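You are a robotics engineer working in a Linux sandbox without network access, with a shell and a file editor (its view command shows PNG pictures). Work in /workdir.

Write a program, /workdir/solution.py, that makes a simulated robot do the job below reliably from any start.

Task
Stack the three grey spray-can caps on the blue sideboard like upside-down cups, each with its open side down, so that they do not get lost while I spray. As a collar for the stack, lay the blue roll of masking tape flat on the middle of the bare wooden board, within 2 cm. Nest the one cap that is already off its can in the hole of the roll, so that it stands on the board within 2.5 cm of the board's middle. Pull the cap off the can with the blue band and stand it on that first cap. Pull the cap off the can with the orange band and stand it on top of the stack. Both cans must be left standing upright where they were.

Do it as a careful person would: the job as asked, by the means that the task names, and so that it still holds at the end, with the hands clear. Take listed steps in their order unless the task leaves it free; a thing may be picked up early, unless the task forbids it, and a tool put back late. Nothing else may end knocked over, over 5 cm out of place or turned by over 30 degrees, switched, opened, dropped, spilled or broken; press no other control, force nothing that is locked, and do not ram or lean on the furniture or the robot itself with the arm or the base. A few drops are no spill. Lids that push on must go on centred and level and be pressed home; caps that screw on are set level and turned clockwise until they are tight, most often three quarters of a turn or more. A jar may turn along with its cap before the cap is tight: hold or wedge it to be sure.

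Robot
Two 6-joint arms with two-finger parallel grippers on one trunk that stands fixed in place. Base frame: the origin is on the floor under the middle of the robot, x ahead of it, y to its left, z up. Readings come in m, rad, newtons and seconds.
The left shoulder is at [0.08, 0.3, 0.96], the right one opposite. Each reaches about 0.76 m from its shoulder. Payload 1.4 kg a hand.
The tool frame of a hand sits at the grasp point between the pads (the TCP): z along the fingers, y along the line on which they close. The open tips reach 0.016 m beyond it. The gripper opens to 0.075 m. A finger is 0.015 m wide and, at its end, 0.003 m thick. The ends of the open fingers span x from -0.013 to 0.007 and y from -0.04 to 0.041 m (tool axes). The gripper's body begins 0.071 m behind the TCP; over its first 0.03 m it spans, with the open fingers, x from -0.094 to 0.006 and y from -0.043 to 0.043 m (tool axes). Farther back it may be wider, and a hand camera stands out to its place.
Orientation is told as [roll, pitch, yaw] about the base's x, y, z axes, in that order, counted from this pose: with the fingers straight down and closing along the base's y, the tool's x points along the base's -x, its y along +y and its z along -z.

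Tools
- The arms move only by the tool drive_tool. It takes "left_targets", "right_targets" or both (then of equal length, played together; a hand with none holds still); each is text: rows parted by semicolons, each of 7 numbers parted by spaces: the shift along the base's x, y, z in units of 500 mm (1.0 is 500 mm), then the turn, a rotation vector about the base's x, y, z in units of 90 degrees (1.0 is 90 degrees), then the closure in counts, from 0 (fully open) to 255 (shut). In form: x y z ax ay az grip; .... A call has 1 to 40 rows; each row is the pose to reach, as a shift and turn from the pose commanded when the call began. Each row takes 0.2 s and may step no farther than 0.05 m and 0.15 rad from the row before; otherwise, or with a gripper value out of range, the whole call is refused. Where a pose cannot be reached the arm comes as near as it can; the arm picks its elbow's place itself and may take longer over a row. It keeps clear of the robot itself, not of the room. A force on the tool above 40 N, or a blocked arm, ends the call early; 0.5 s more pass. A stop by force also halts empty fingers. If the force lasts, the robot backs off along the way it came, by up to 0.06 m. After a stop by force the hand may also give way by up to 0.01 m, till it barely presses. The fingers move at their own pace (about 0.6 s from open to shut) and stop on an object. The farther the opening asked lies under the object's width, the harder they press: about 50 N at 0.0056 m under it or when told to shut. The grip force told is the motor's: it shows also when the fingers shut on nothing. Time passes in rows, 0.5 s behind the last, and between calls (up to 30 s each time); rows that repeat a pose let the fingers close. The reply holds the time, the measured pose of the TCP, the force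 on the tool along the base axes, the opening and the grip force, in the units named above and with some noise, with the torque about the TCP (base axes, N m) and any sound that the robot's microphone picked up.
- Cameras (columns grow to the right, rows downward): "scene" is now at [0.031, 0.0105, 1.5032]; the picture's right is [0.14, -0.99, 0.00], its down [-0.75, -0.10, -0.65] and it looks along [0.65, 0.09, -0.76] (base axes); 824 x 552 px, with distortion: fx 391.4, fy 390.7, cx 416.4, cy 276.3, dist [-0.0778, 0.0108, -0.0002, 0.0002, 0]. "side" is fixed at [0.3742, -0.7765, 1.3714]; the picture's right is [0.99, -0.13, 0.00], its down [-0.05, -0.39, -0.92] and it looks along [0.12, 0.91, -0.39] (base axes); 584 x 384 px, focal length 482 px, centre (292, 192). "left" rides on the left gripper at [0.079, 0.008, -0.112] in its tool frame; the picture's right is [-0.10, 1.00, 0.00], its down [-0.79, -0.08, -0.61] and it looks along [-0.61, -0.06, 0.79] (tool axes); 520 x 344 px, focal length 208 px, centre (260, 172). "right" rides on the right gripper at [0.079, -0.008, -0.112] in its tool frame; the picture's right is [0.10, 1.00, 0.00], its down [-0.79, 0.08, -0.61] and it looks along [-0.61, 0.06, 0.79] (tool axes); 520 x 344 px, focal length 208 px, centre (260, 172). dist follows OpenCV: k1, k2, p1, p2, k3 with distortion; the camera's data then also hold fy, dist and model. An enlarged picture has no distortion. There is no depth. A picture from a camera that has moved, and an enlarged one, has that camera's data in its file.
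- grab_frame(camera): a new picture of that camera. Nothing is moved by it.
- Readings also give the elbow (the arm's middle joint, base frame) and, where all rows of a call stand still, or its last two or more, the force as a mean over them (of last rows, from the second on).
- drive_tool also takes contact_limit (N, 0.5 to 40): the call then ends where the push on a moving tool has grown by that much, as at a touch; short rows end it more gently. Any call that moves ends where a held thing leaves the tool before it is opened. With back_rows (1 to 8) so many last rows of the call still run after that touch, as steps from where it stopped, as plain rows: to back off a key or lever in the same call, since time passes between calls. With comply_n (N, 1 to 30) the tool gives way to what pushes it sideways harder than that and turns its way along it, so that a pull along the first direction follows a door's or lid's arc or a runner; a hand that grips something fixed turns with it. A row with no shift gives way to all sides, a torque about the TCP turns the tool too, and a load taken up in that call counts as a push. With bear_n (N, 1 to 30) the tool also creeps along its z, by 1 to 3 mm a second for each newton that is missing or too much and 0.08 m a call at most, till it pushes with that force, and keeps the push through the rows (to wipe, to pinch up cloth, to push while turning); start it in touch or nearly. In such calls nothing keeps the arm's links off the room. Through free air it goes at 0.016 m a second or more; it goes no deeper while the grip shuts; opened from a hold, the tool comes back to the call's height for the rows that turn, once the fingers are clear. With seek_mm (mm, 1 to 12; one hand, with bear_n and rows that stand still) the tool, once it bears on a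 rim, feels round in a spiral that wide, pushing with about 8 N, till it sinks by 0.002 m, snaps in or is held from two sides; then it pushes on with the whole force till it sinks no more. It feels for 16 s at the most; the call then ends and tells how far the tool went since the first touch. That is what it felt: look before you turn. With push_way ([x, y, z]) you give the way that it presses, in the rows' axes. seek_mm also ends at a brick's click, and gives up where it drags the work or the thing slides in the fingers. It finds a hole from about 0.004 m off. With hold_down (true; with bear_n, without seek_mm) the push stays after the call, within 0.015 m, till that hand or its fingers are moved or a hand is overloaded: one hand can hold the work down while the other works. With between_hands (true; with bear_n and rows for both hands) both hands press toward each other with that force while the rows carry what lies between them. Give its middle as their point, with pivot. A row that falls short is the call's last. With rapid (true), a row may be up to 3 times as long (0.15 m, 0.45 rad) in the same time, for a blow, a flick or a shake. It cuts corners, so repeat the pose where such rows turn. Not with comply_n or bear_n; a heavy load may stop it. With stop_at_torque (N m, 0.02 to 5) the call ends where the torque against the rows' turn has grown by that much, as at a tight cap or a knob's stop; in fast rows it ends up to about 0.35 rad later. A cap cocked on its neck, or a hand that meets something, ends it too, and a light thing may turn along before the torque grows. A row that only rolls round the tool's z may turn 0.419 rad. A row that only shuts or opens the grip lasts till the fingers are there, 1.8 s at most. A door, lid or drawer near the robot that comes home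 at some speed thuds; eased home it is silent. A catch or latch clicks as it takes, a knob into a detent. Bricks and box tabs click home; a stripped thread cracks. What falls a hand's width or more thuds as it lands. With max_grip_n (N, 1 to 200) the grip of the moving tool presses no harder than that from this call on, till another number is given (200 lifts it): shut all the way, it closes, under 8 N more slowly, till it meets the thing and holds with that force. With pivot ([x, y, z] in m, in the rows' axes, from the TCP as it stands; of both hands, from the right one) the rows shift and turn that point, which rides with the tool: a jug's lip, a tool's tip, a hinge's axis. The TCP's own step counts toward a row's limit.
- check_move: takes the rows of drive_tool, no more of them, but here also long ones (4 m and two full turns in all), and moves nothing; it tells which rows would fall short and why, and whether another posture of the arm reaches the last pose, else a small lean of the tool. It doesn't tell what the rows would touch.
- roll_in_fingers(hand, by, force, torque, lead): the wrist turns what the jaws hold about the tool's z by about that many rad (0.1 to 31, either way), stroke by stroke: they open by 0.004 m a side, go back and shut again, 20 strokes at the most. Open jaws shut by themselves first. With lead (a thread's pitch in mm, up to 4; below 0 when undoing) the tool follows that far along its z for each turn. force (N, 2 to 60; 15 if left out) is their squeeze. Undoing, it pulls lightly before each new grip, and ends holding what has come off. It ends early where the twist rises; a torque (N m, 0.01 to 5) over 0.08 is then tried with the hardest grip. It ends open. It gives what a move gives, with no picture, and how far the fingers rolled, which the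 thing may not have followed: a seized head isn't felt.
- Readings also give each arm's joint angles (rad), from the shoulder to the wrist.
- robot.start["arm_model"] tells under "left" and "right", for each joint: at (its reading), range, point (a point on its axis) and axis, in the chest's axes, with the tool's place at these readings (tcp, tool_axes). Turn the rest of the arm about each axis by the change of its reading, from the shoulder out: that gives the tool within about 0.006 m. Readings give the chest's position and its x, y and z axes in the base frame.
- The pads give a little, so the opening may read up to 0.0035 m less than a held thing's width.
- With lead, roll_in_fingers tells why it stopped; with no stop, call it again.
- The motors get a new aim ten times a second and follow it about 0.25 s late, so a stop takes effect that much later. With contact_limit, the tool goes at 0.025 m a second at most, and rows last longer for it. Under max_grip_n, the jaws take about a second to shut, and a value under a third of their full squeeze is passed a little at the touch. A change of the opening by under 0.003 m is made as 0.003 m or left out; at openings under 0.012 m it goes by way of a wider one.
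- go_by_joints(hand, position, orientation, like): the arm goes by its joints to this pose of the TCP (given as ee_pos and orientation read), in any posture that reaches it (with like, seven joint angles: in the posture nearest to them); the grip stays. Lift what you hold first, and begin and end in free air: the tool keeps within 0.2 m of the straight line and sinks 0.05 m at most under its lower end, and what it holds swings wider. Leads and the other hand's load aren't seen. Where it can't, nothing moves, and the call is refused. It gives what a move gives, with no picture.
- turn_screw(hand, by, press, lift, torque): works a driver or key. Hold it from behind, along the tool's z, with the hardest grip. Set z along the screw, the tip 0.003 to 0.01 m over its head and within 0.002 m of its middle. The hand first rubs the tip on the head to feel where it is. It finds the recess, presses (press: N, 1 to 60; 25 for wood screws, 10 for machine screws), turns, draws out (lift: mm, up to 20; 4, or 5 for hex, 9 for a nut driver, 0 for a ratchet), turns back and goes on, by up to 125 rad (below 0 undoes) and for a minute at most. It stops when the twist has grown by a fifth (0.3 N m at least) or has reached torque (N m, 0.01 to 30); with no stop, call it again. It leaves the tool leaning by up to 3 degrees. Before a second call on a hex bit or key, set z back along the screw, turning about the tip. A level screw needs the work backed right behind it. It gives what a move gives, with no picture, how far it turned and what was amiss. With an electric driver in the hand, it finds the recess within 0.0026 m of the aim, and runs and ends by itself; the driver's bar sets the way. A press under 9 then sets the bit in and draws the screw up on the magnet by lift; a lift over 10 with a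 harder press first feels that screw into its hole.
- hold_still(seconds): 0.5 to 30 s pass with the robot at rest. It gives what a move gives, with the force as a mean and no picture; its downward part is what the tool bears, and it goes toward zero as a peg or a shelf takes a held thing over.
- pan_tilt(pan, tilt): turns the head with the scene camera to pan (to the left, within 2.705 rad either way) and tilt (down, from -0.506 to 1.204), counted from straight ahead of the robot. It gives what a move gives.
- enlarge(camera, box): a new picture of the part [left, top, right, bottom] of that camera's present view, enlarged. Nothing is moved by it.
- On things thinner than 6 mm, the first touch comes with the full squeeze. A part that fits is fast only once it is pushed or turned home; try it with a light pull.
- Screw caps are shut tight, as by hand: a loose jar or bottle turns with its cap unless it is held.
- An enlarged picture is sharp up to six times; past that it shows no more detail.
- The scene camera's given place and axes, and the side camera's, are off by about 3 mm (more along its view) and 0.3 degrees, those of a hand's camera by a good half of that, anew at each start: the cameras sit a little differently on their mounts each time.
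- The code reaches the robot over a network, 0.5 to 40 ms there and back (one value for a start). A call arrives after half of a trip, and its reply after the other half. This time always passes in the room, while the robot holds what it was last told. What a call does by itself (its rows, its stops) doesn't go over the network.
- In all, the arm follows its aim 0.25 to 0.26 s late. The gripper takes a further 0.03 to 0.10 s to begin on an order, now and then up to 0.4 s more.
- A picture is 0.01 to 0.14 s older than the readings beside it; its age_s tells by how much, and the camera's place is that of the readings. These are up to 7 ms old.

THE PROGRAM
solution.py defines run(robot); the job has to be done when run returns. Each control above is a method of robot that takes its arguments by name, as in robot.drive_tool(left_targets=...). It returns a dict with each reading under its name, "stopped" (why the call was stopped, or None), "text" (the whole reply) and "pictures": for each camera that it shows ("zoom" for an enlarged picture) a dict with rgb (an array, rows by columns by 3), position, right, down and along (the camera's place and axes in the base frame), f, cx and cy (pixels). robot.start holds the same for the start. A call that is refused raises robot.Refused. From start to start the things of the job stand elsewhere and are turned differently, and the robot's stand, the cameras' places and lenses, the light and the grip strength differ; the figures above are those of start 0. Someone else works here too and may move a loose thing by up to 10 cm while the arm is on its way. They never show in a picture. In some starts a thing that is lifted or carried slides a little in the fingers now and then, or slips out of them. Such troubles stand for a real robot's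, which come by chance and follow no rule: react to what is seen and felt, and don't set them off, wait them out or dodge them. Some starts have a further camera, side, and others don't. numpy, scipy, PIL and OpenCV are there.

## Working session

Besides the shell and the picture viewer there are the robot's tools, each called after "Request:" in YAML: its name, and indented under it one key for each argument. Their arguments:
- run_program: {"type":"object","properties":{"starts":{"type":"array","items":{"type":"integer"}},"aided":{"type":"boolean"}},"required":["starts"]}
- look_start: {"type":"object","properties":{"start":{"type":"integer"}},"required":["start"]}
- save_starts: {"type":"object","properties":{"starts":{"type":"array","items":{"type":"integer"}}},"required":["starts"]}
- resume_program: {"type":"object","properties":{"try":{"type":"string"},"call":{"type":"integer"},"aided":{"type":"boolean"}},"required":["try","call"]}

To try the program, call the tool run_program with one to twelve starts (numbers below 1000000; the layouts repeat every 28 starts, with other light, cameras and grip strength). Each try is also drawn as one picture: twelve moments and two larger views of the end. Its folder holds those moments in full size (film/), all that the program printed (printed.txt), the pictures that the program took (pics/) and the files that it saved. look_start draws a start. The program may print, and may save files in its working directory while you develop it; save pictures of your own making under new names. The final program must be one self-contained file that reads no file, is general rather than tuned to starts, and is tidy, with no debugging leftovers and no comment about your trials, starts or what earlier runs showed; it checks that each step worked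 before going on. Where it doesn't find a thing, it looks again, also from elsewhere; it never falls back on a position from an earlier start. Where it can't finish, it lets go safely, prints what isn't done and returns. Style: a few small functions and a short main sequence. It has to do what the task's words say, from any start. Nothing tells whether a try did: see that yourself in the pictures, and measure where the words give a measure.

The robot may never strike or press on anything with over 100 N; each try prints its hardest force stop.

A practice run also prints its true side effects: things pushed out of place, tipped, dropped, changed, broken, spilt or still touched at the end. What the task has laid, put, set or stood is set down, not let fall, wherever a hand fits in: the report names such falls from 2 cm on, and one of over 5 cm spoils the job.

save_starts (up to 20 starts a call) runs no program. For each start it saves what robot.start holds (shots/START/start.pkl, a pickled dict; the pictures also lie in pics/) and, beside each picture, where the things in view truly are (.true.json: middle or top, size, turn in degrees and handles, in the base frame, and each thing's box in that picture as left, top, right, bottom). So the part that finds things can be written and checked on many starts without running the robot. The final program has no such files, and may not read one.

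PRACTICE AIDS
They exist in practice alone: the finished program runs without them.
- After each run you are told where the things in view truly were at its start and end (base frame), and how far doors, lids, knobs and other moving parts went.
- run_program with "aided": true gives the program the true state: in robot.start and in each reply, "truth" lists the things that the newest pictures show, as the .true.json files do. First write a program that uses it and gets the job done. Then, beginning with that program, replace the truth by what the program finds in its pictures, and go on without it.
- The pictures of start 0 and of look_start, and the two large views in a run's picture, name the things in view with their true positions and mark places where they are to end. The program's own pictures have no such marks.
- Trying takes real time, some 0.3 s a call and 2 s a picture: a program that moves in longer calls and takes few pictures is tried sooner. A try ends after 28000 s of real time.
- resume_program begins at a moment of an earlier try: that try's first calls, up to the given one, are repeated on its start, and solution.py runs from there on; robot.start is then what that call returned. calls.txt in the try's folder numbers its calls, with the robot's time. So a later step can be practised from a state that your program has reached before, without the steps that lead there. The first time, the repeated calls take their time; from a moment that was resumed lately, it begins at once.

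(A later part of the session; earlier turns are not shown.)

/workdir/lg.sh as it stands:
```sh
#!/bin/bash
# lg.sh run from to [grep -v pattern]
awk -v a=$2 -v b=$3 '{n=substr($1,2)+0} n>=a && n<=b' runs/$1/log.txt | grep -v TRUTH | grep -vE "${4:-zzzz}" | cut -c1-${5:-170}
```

```bash
cd /workdir && echo 14; ./lg.sh 074_start14 393 425 "fit (BOARD|TAPE|CAP_TOP|TIP|CAP scene)|> park" 190 | head -50; grep -n "TRUTH" runs/074_start14/log.txt | grep "#395" | cut -c1-400; echo 24; ./lg.sh 074_start24 316 395 "fit (BOARD|TAPE|CAP_TOP|TIP|CAP scene)|> park" 190 | head -90
```

```text
14
#393 491s   fit CAN_BODY scene [0.4647 0.2048 0.8005] d [9.7 4.8 0.5] tilt 0.0 q 0.88
#395 491s SURVEY board [0.6447 0.0469] tape [0.6448 0.0466 0.818 ] stack [array([0.643 , 0.0457, 0.818 ])] loose [(array([ 0.4526, -0.198 ,  0.8   ]), 0, 0)] {'orange': (array([ 0.497 , -0.0
#395 491s > move_can blue
#395 491s > shut_on left
#395 491s   route l [0.415 0.261 0.93 ] [-48.  82.] n 20 cost 0.0 0.2 0.2 cpu 1.9
#397 506s   fit BARE_TOP hand [0.4631 0.1879 0.7815] d [ -1.9 -17.1 -18.5] tilt 0.0 q 0.93
#397 506s Setback: the left hand does not see the thing where it was.
#397 506s   route l [0.3  0.42 1.08] [27. 60.] n 21 cost 0.2 0.2 0.0 cpu 1.7
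#404 514s   fit CAN_BODY scene [ 0.5    -0.0722  0.7986] d [ 5.  -2.2 -1.4] tilt 0.0 q 0.79
#405 514s   fit CAN_BODY scene [0.4637 0.2042 0.8004] d [8.7 4.2 0.4] tilt 0.0 q 0.84
#407 514s SURVEY board [0.6441 0.0468] tape [0.644  0.0466 0.818 ] stack [array([0.6423, 0.0458, 0.818 ])] loose [(array([ 0.452, -0.198,  0.8  ]), 0, 0)] {'orange': (array([ 0.4964, -0.0715
#407 514s > move_can blue
#407 514s > shut_on left
#407 514s   route l [0.414 0.26  0.93 ] [-48.  82.] n 20 cost 0.0 0.2 0.2 cpu 1.8
#409 530s   fit BARE_TOP hand [0.4639 0.1888 0.7815] d [ -0.1 -15.5 -18.5] tilt 0.0 q 0.92
#409 530s Setback: the left hand does not see the thing where it was.
#409 530s   route l [0.3  0.42 1.08] [27. 60.] n 21 cost 0.2 0.2 0.0 cpu 1.4
#416 538s   fit CAN_BODY scene [ 0.5095 -0.0735  0.8002] d [ 9.5 -3.5  0.2] tilt 0.0 q 0.77
#417 538s   fit CAN_BODY scene [0.4654 0.205  0.8008] d [10.4  5.   0.8] tilt 0.0 q 0.85
#419 538s SURVEY board [0.6454 0.0468] tape [0.6455 0.0463 0.818 ] stack [array([0.6435, 0.0454, 0.818 ])] loose [(array([ 0.4531, -0.1982,  0.8   ]), 0, 0)] {'orange': (array([ 0.4975, -0.0
#419 538s > move_can blue
#419 538s > shut_on left
#419 538s   route l [0.396 0.177 0.93 ] [22. 82.] n 18 cost 0.0 0.2 0.2 cpu 1.7
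#421 552s   fit BARE_TOP hand [0.4544 0.1997 0.7996] d [-11.7  -5.6  -0.4] tilt 0.0 q 0.94
#421 552s   corr l [-2.  1. 13.] [-0. -0.  0.]
#424 554s   settle l [0.429 0.19  0.915] yt [22. 82.] calls 3 miss [ 0.8 -0.5  0.9] lead [ 0. -1.  2.] slack 39
#425 554s   fit BARE_TOP hand [0.4665 0.2072 0.7999] d [ 0.5  1.9 -0.1] tilt 0.0 q 0.92
511:#395 491s TRUTH [('maskin', [0.646, 0.048, 0.83], 0), ('bare s', [0.646, 0.048, 0.809], 0), ('lid', [0.644, 0.047, 0.844], 0), ('spray ', [0.454, 0.2, 0.889], 0), ('lid', [0.454, -0.198, 0.826], 0), ('spray ', [0.498, -0.071, 0.889], 0), ('lid', [0.498, -0.071, 0.973], 0)]
24
#316 412s SURVEY board [ 0.6975 -0.0571] tape [ 0.687  -0.0582  0.818 ] stack [array([ 0.6864, -0.0618,  0.818 ])] loose [(array([0.5066, 0.1578, 0.8   ]), 0, 0)] {'orange': (array([ 0.4613,
#316 412s > move_can blue
#316 412s > shut_on left
#316 412s   route l [0.484 0.045 0.93 ] [-31.  82.] n 23 cost 0.0 0.0 0.0 cpu 1.9
#318 428s   fit BARE_TOP hand [ 0.5675 -0.02    0.789 ] d [ 18.9 -25.9 -11. ] tilt 0.0 q 0.90
#318 428s   corr l [ -6.  13. -31.] [-0. -0.  0.]
#322 432s   settle l [0.514 0.027 0.915] yt [-31.  82.] calls 4 miss [1.1 0.  0.4] lead [-4. -9. -0.] slack 52
#323 432s   fit BARE_TOP hand [0.5529 0.0083 0.8101] d [ 4.4  2.4 10.1] tilt 0.0 q 0.65
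#324 433s     T ('spray ', [0.546, 0.008, 0.89], 0)
#326 434s     T ('spray ', [0.547, 0.009, 0.889], 0)
#329 437s   settle l [0.514 0.027 0.915] yt [-31.  82.] calls 6 miss [0.6 0.8 0.9] lead [ 1. -1.  5.] slack 56
#330 437s   fit BARE_TOP hand [0.546  0.011  0.8036] d [-2.6  5.1  3.6] tilt 0.0 q 0.66
#339 444s   settle l [0.514 0.027 0.915] yt [-31.  82.] calls 9 miss [-0.7 -0.3 -0.3] lead [-1.  0. -1.] slack 56
#340 444s   fit BARE_TOP hand [0.5322 0.0103 0.7966] d [-16.3   4.4  -3.4] tilt 0.0 q 0.79
#342 446s   settle l [0.549 0.006 0.91 ] yt [-31.  82.] calls 2 miss [-0.7 -1.2 -0.1] lead [ 1. -2. -5.] slack 59
#343 447s     T ('spray ', [0.545, 0.005, 0.889], 0)
#343 447s   grip l (0.058, 200) -> 0.0629 39.6
#343 447s > carry_can left blue
#344 448s     T ('spray ', [0.541, 0.007, 0.89], 2)
#345 449s     T ('spray ', [0.538, 0.008, 0.891], 4)
#346 450s     T ('spray ', [0.54, 0.006, 0.894], 4)
#347 451s     T ('spray ', [0.543, 0.004, 0.901], 2)
#348 452s     T ('spray ', [0.543, 0.004, 0.889], 0)
#348 452s STOP stopped in row 1 (left hand): the held thing left the tool; the commanded pose is now the measured one
#348 452s Setback: stopped in row 1 (left hand): the held thing left the tool; the commanded pose is now the measured one.
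#348 452s > let_go left
#349 453s   grip l (0.075,) -> 0.0747 0.0
#350 456s   route l [0.3  0.42 1.08] [27. 60.] n 23 cost 0.0 0.1 0.0 cpu 1.5
#357 464s   fit CAN_BODY scene [ 0.4657 -0.1885  0.7983] d [ 0.7 -3.5 -1.7] tilt 0.0 q 0.83
#358 464s   fit CAN_BODY scene [ 0.5455 -0.0005  0.8003] d [ 0.5 -0.5  0.3] tilt 0.0 q 0.87
#360 464s SURVEY board [ 0.698  -0.0577] tape [ 0.6876 -0.0588  0.818 ] stack [array([ 0.687 , -0.0623,  0.818 ])] loose [(array([0.5071, 0.1573, 0.8   ]), 0, 0)] {'orange': (array([ 0.4616,
#360 464s > move_can blue
#360 464s > shut_on left
#360 464s   route l [0.482 0.039 0.93 ] [-32.  82.] n 24 cost 0.0 0.0 0.0 cpu 1.7
#362 480s   fit BARE_TOP hand [ 0.5616 -0.0239  0.7894] d [ 15.8 -23.4 -10.6] tilt 0.0 q 0.89
#362 480s   corr l [ -7.  12. -27.] [-0. -0.  0.]
#365 483s   settle l [0.512 0.021 0.915] yt [-32.  82.] calls 3 miss [ 0.5  0.5 -0.8] lead [-7. -3. -6.] slack 52
#366 483s   fit BARE_TOP hand [0.5352 0.008  0.8044] d [-10.6   8.4   4.4] tilt 0.0 q 0.64
#367 484s     T ('spray ', [0.541, 0.004, 0.889], 0)
#378 493s   settle l [0.512 0.021 0.915] yt [-32.  82.] calls 12 miss [0.  0.2 0.5] lead [ 2. -3.  2.] slack 50
#379 493s   fit BARE_TOP hand [ 0.5441 -0.0002  0.7963] d [-1.6  0.3 -3.7] tilt 0.0 q 0.85
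#381 494s   settle l [0.512 0.021 0.915] yt [-32.  82.] calls 2 miss [ 0.9 -0.8  0.7] lead [-2. -3. -6.] slack 48
#382 494s   fit BARE_TOP hand [ 0.5449 -0.0013  0.8002] d [-0.9 -0.8  0.2] tilt 0.0 q 0.80
#383 496s     T ('spray ', [0.542, 0.004, 0.889], 0)
#386 498s   settle l [ 0.546 -0.     0.91 ] yt [-32.  82.] calls 4 miss [-0.1 -0.4 -1.4] lead [ 1. -3.  4.] slack 56
#387 500s     T ('spray ', [0.54, 0.001, 0.889], 0)
#387 500s   grip l (0.058, 200) -> 0.0625 34.4
#387 500s > carry_can left blue
#388 501s     T ('spray ', [0.536, 0.003, 0.89], 2)
#389 502s     T ('spray ', [0.533, 0.003, 0.891], 4)
#390 503s     T ('spray ', [0.534, 0.001, 0.895], 3)
#391 504s     T ('spray ', [0.533, 0.002, 0.891], 4)
#391 504s STOP stopped in row 2 (left hand): the arm was blocked; the commanded pose is now the measured one
#391 504s Setback: stopped in row 2 (left hand): the arm was blocked; the commanded pose is now the measured one.
#391 504s > stand_can left
#393 506s     T ('spray ', [0.534, 0.001, 0.891], 3)
#394 506s   down l calls 3 miss [ 1.  -0.6 -0.8] lead [-1.  1. -3.] F [1.0, 0.1, -1.2]
#394 506s > let_go left
#395 508s     T ('spray ', [0.533, 0.002, 0.89], 1)
#395 508s   grip l (0.075,) -> 0.0747 0.0
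```

```bash
cd /workdir && cmp solution.py good_069.py && echo same && wc -l parts/*.py && diff -r parts parts_v11 | head -300
```

```text
same
   99 parts/a_geo.py
  241 parts/b_vision.py
  298 parts/c_survey.py
  294 parts/d_arm.py
  127 parts/e_plan.py
  527 parts/f_job.py
 1586 total
diff -r parts/a_geo.py parts_v11/a_geo.py
12c12
< DOME, CAN_RIM, CAN_H = 0.137, 0.1474, 0.179
---
> CAN_RIM, CAN_H = 0.1474, 0.179
diff -r parts/b_vision.py parts_v11/b_vision.py
43d42
< PERCHED = Shape(CAP.hull)
diff -r parts/c_survey.py parts_v11/c_survey.py
58,62d57
< def perch(can, R):
<     """A loose cap on a can, which leans on the dome as on a ball."""
<     return Pose(can.p + DOME * UP, R) * Pose(0.0165 * UP)
< 
< 
240,248d234
<     def find_perched(self, can):
<         """A cap that has left the fingers over its can may hang on the dome."""
<         view, leans = self.close_up(CAN, can), np.vstack([ring(0.2, 0, 5), ring(0.5, 0, 10)])
<         cap, _ = best_fit(self.measure(CAP, perch(can, R), TILTING, view) for R in turn(leans))
<         cap, match = self.measure(CAP, perch(can, cap.R), TILTING, view)
<         if match > 0.7:
<             self.loose[cap] = PERCHED
<             self.erase(CAP, cap)
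< 
280,282d265
<         for name in self.homes:
<             if name in self.cans and not self.capped[name] and self.lacks_cap():
<                 self.find_perched(self.cans[name])
diff -r parts/e_plan.py parts_v11/e_plan.py
54c54
<         cost += 0.4 * abs(turns - (0, 0, 0.45, -0.45)[arm.world.attempt % 4]) + 3 * abs(tool.R[..., 2, 1])
---
>         cost += 0.4 * abs(turns - (0, 0, 0.45, -0.45)[arm.world.attempt % 4])
diff -r parts/f_job.py parts_v11/f_job.py
363,372d362
< def lift_off(arms, world, cap):
<     """Takes a cap that hangs loose on a can to a free spot."""
<     can = min(world.cans.values(), key=lambda can: norm(can.p - cap.p))
<     posts, own = world.posts(without=[cap, can]), BARE_CAN.post(can.p)
<     _, (pick,), arm = cheapest((*agree_on(Site(arm, LOOSE_GRIP, cap.p, posts, own, R=cap.R)), arm) for arm in arms)
<     take(arm, CAP, cap, LOOSE_GRIP, pick)
<     lift(arm, 0.03)
<     put_aside(arm)
< 
< 
461,463d450
<     for cap, shape in world.loose.items() if able else []:
<         if shape is PERCHED:
<             return "a cap hangs loose on a can", lambda: lift_off(arms, world, cap)
```

```bash
cd /workdir && cat parts/d_arm.py
```

```text
# ---------------------------------------------------------------- the arms

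UPPER_ARM, FOREARM = 0.264, 0.2522
LINK_RADII = [0.045, 0.045, 0.05, 0.038, 0.034, 0.035, 0.036, 0.038, 0.04, 0.042]
FINGER = [(-0.006, 0.012, -0.059, 0.016), (-0.032, 0.012, -0.059, 0.016), (-0.058, 0.012, -0.059, 0.016),
          (-0.082, 0.012, -0.06, 0.016), (-0.003, 0.008, -0.032, 0.012), (-0.028, 0.008, -0.034, 0.012),
          (-0.001, 0.003, -0.01, 0.009), (-0.017, 0.003, -0.01, 0.009), (-0.002, 0, 0.008, 0.009)]
JOINT_DOUBT = np.array([0.015, 0.035, 0.035, 0.04, 0.04, 0.04])


def shoulder_axis(side):
    return np.array([0.06, 0.3 * side, 0.96])


def hand_balls(side, opening):
    """Balls (x, y, z, radius) in tool axes that cover, first, the camera, then the wrist and, last, the fingers."""
    balls = [(0.086, 0.009 * side, -0.122, 0.016), (-0.1, 0, -0.165, 0.04)]
    balls += [(x, 0.1 * x * side, -0.127, 0.008) for x in (0.008, 0.032, 0.056)]
    balls += [(-0.044, 0, z, 0.032) for z in (-0.115, -0.145, -0.175, -0.205)]
    balls += [(x, y, -0.085, 0.02) for x in (-0.012, -0.044, -0.076) for y in (-0.03, 0, 0.03)]
    return np.array(balls + [(x, way * (opening / 2 + y), z, r) for way in (-1, 1) for x, y, z, r in FINGER])


class Posture:
    """An arm at tool poses: its joints' angles, a point on each axis, these axes, and the reach that is left (m)."""

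    def __init__(self, side, tool):
        x, y, z = (tool.R[..., i] for i in range(3))
        cross = tool.p - 0.0445 * x - 0.1655 * z
        out = unit(flat(cross - shoulder_axis(side)))
        across = np.cross(UP, out)
        link = unit(z - dot(z, across) * across)
        swivel = np.cross(across, link)
        shoulder, wrist = shoulder_axis(side) + 0.02 * out, cross - 0.0746 * link
        span = norm(wrist - shoulder)[..., None]

        def lean(v):
            return np.arctan2(dot(v, out), v[..., 2:])

        def corner(a, b, opposite):
            return np.arccos(np.clip((a ** 2 + b ** 2 - opposite ** 2) / (2 * a * b), -1, 1))

        rise = lean(wrist - shoulder) - corner(span, UPPER_ARM, FOREARM)
        bend = np.pi + 0.24 - corner(UPPER_ARM, FOREARM, span)
        pitch = lean(link) % (2 * np.pi) - rise - bend
        aside, roll = -np.arcsin(dot(z, across)), -np.arctan2(dot(swivel, y), dot(swivel, x))
        elbow = shoulder + UPPER_ARM * (np.sin(rise) * out + np.cos(rise) * UP)
        spare = [1.536 + rise, 3.054 - bend, 1.536 - abs(pitch), 1.53 - abs(aside), 2.06 - abs(roll)]
        self.angles = np.concatenate([np.arctan2(out[..., 1:2], out[..., :1]), rise, bend, pitch, aside, roll], -1)
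        self.points = np.stack([shoulder - 0.02 * out, shoulder, elbow, wrist, cross, cross], -2)
        self.axes = np.stack([UP + 0 * z, across, across, across, swivel, z], -2)
        self.slack = np.minimum(UPPER_ARM + FOREARM - span, 0.1 * np.minimum.reduce(spare))[..., 0]


def gap_to_posts(centres, radii, posts):
    centres, posts = centres.astype(np.float32)[..., None], posts.astype(np.float32).T
    aside = np.hypot(centres[..., 0, :] - posts[0], centres[..., 1, :] - posts[1]) - posts[2]
    above = centres[..., 2, :] - posts[3]
    gap = np.hypot(np.maximum(aside, 0), np.maximum(above, 0)) + np.minimum(np.maximum(aside, above), 0)
    return (gap.min(-1) - radii).min(-1)


def gap_to_balls(centres, radii, others, other_radii):
    squares = dot(centres, centres) + dot(others, others).T - 2 * centres @ others.T
    return ((np.sqrt(np.maximum(squares, 0)) - other_radii).min(-1) - radii).min(-1)


class Arm:
    """One arm. Its true pose is its reading, corrected by its joints' offsets and by its camera's last sight."""

    def __init__(self, robot, world, name):
        self.robot, self.world, self.name, self.side = robot, world, name, 1 if name == "left" else -1
        self.other = None
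        self.note(robot.start)
        self.forget()
        self.command, self.width, self.mount = self.reading, OPEN, np.zeros(3)
        self.held = self.held_at = self.way = None

    def forget(self):
        self.offsets, self.certainty, self.correction = np.zeros(6), np.diag(JOINT_DOUBT ** -2), Pose()

    def note(self, reply):
        R = Rotation.from_euler("xyz", reply[self.name + "_orientation"]).as_matrix() @ FLIP
        self.reading, self.opening = Pose(reply[self.name + "_ee_pos"], R), reply[self.name + "_opening"]
        self.joints, self.steered = reply[self.name + "_joint angles"], np.zeros((2, 6))

    def bent(self, tool, offsets):
        """The tool pose after small turns of the joints."""
        arm = Posture(self.side, tool)
        turns = offsets[:, None] * arm.axes
        return Pose(tool.p + np.cross(turns, tool.p[..., None, :] - arm.points).sum(-2), turn(turns.sum(-2)) @ tool.R)

    @property
    def pose(self):
        return self.bent(self.reading, self.offsets) * self.correction

    def read_as(self, tool):
        """The reading at which the tool truly has this pose."""
        return self.bent(tool * self.correction.inverse(), -self.offsets)

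    def balls(self, tool):
        """Balls that cover the arm at the given tool poses, and the reach that is left there."""
        arm = Posture(self.side, self.read_as(tool))
        shoulder, elbow, wrist = (arm.points[..., i:i + 1, :] for i in (1, 2, 3))
        hand = hand_balls(self.side, self.width if self.held is None else self.opening)
        centres = [shoulder + np.c_[[0.53, 0.76, 1]] * (elbow - shoulder),
                   wrist + np.c_[0:0.95:7j] * (elbow - wrist), tool.apply(hand[:, :3])]
        off_trunk = (centres[2][..., 0, ::2] - [0.17, 0.98]).max(-1)
        return np.concatenate(centres, -2), np.r_[LINK_RADII, hand[:, 3]], np.minimum(arm.slack, off_trunk)

    def unstretched(self, command):
        """The command, drawn back where it would straighten the elbow."""
        shoulder, wrist = Posture(self.side, command).points[[1, 3]]
        return command + unit(shoulder - wrist) * max(norm(wrist - shoulder) + 0.006 - UPPER_ARM - FOREARM, 0)

    def rows_to(self, commands, step):
        rows = [self.command]
        for command in map(self.unstretched, commands):
            way = max(norm(command.p - rows[-1].p), norm(rotvec(command.R @ rows[-1].R.T)) / 4)
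            count = max(int(np.ceil(way / step)), 1)
            rows += list(rows[-1].toward(command, np.arange(1, count + 1) / count))
        return rows[1:]

    def row_text(self, row):
        numbers = np.r_[(row.p - self.command.p) / 0.5, rotvec(row.R @ self.command.R.T) / (np.pi / 2)]
        return " ".join(f"{v:.5f}" for v in numbers) + f" {round(255 * (1 - self.width / OPEN))}"

    def follow(self, poses, step=0.03):
        """Moves the tool through the given true poses; the lead that bears a can grows with the reach."""
        lead = self.reading.inverse() * self.command if self.held in CANS else Pose()
        reach = [norm(flat(pose.p - shoulder_axis(self.side))) for pose in [self.pose, *poses]]
        leads = Pose().toward(lead, np.divide(reach[1:], reach[0]))
        drive({self: self.rows_to([self.read_as(pose) * lead for pose, lead in zip(poses, leads)], step)})
        if norm(self.miss(poses[-1])[0]) > 0.04:
            self.give_up()

    def give_up(self):
        """Takes the command back to where the arm has got to."""
        here, angles = self.reading, Rotation.from_matrix(self.reading.R @ FLIP).as_euler("xyz")
        try:
            self.note(self.robot.go_by_joints(hand=self.name, position=here.p.tolist(), orientation=angles.tolist(),
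                                              like=list(self.joints)))
            self.command = here
        except self.robot.Refused:
            drive({self: self.rows_to([here], 0.02)})
        raise Trouble(f"the {self.name} arm did not get there")

    def shift(self, by, twist=np.zeros(3)):
        drive({self: self.rows_to([Pose(self.command.p + by, turn(twist) @ self.command.R)], 0.012)})

    def steer(self, by, twist):
        """Leads the command on by the least turns of the joints; a joint that has stuck is led further."""
        arm, (angles, asked) = Posture(self.side, self.reading), self.steered
        effect = np.c_[np.cross(arm.axes, self.reading.p - arm.points) / 0.001, arm.axes / 0.015]
        turns = np.linalg.solve(effect @ effect.T + np.eye(6) / 0.02 ** 2, effect @ np.r_[by / 0.001, twist / 0.015])
        stuck = ((arm.angles - angles) * asked < 0.3 * asked ** 2) & (asked * turns > 0)
        drive({self: self.rows_to([self.bent(self.command, turns + stuck * np.clip(2 * turns, -0.004, 0.004))], 0.02)})
        self.steered = arm.angles, turns

    def miss(self, pose):
        """The shift and the turn that are still wanting to a pose."""
        return pose.p - self.pose.p, rotvec(pose.R @ self.pose.R.T)

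    def settle(self, pose, tolerance):
        """Goes to a pose and leads the command on until the soft joints have followed."""
        for count in range(12):
            miss, twist = self.miss(pose)
            if norm(miss) < tolerance and norm(twist) < 0.025:
                return
            if norm(self.command.p - self.reading.p) > 0.04:
                break
            (self.shift if count == 0 and norm(miss) > 0.014 else self.steer)(miss, twist)
        if norm(self.miss(pose)[0]) > 0.008:
            self.give_up()

    def touch_down(self, pose, seen=False):
        """Sinks to a pose; unless the ground there was seen, it goes on until the load stands by itself."""
        stalled, start, rest = 0, self.pose.p[2], None
        for _ in range(60):
            before, (miss, twist) = self.pose.p[2], self.miss(pose)
            if seen and -miss[2] < 0.002:
                return
            self.steer(flat(miss) - (0.002 if seen and -miss[2] < 0.007 else 0.003) * UP, twist)
            stalled = stalled + 1 if before - self.pose.p[2] < 0.0007 else 0
            push = self.reading.p[2] - self.command.p[2]
            if not (stalled and rest):
                rest = self.command if push > 0 else None
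            near = -miss[2] < (0.004 if start - before > 0.003 else 0.001)
            if rest and ((stalled >= 2 and (near or push > 0.02)) or push > 0.035):
                return drive({self: self.rows_to([rest], 0.012)})
        raise Trouble(f"the {self.name} hand found nothing to stand its load on")

    def grip(self, width, force=200):
        self.width = width
        drive({self: [self.command]}, max_grip_n=force)

    def calibrate(self):
        """Finds how the camera sits on its mount from where it shows the open fingers."""
        view = View(self.robot.grab_frame(camera=self.name), self.reading.inverse())
        seen, match = fit(view, FINGERS, Pose(), [0.003] * 3 + [1e-6] * 3,
                          lattice(np.eye(3), [0.005] * 3, [0.001] * 3))
        if match > 0.7:
            self.mount = -seen.p

    def view(self):
        view = View(self.robot.grab_frame(camera=self.name), self.pose * Pose(self.mount) * self.reading.inverse())
        tool, half = self.pose, self.opening / 2
        view.screen(tool.apply(np.array(list(product((-0.094, 0.01), (-0.05, 0.05), (-0.06, -0.1))))))
        for way in (-1, 1):
            finger = [(0.01, 0, 0.017), (-0.01, 0, 0.017), (0.01, 0.005, 0.017), (0.011, 0, -0.07),
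                      (-0.06, 0, -0.06), (0.011, 0.028, -0.07), (0.011, 0.028, -0.05), (-0.06, 0.028, -0.06)]
            view.screen(tool.apply((np.array(finger) + [0, half, 0]) * [1, way, 1]),
                        lambda points, way=way: way * (points - tool.p) @ tool.R[:, 1] > half + 0.002)
        return view

    def spot(self, view, shape, guess, span, doubt=FREE):
        ray = unit(guess.p + shape.middle - view.camera.p)
        across = unit(np.cross(ray, view.camera.R[:, 1]))
        grain = 0.009 * norm(guess.p + shape.middle - view.camera.p)
        shifts = lattice([across, np.cross(ray, across), ray], [span, span, 0.8 * span], [grain, grain, 4 * grain])
        return fit(view, shape, guess, doubt, shifts)

    def look_at(self, shape, pose, span, doubt=FREE):
        """Where a standing thing seems to be from this hand; a can shows too little of itself to tell its lean."""
        view = self.view()
        self.world.screen(view, shape, pose)
        if self.held:
            view.screen((self.pose * self.held_at).apply(self.held.hull))
        tall = shape.height > 2 * CAP_H
        seen, match = self.spot(view, shape, pose, span, UNTURNED if tall else doubt)
        if match < 0.55:
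            match = fit(view, shape, seen, FREE)[1]
        if match < 0.55 or norm(seen.p - pose.p) > 1.5 * span or (tall and abs(seen.p - pose.p)[2] > 0.013):
            raise Trouble(f"the {self.name} hand does not see the thing where it was")
        return seen

    def learn(self, shape, pose):
        """Improves the joints' offsets by a look at a thing that stands at a known place."""
        seen = self.look_at(shape, pose, 0.045)
        arm = Posture(self.side, self.reading)
        noise = np.array([0.004, 0.004, 0.004, 0.017, 0.017])
        effect = np.c_[np.cross(arm.axes, seen.p - arm.points), np.cross(arm.axes, UP)[:, :2]] / noise
        self.certainty += effect @ effect.T
        error = np.r_[pose.p - seen.p, (pose.R - seen.R)[:2, 2]]
        self.offsets += np.linalg.solve(self.certainty, effect @ (error / noise))

    def sight(self, shape, pose, span=0.012, doubt=FREE):
        """Corrects the arm's pose by a thing that stands at a known place; returns how far the tool was off."""
        seen, before = self.look_at(shape, pose, span, doubt), self.pose
        true = Pose(pose.p, swing(seen.R[:, 2], pose.R[:, 2])) * Pose(-seen.p) * before
        self.correction = self.correction * before.inverse() * true
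        return norm(true.p - before.p)

    def check_hold(self):
        """Measures how the held cap or roll lies in the fingers."""
        if self.opening < self.way.holds[0]:
            raise Trouble(f"the {self.name} hand has lost what it held")
        shape, doubt = self.held, STEADY if self.held in CAPS[1:] else FREE
        if shape in CAPS:
            across, squeeze = self.held_at.R[1], min(self.opening + 0.0004 - 2 * CAP_R, 0) / (2 * CAP_R)
            shape = Shape(shape.hull + squeeze * dot(shape.hull, across) * across)
        view, fits = self.view(), []
        for pivot in (0, 0.25, -0.25, 0.5, -0.5):
            guess = self.pose * Pose(R=turn(np.array([0, pivot, 0]))) * self.held_at
            fits.append(self.spot(view, shape, guess, 0.012, doubt))
            if fits[-1][1] > 0.65:
                break
        seen, match = best_fit(fits)
        if match < 0.55:
            raise Trouble(f"the {self.name} hand does not see what it holds")
        self.held_at = self.pose.inverse() * seen


def drive(moves, **options):
    """Plays rows of commanded poses for one arm or both."""
    arm = next(iter(moves))
    count = max(map(len, moves.values()))
    for first in range(0, count, 40):
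        rows = {one: (rows + rows[-1:] * count)[first:min(first + 40, count)] for one, rows in moves.items()}
        reply = arm.robot.drive_tool(**{one.name + "_targets": "; ".join(map(one.row_text, rows[one])) for one in rows},
                                     **options)
        leads = {one: one.reading.inverse() * one.command for one in rows}
        short = "out of reach" in reply["text"]
        for one in (arm, arm.other):
            one.note(reply)
            if "commanded pose is now the measured" in reply["text"]:
                one.command = one.reading
            elif one in rows:
                one.command = one.reading * leads[one] if short or reply["stopped"] else rows[one][-1]
        if reply["stopped"]:
            raise Trouble(reply["stopped"])
        if short:
            return
```

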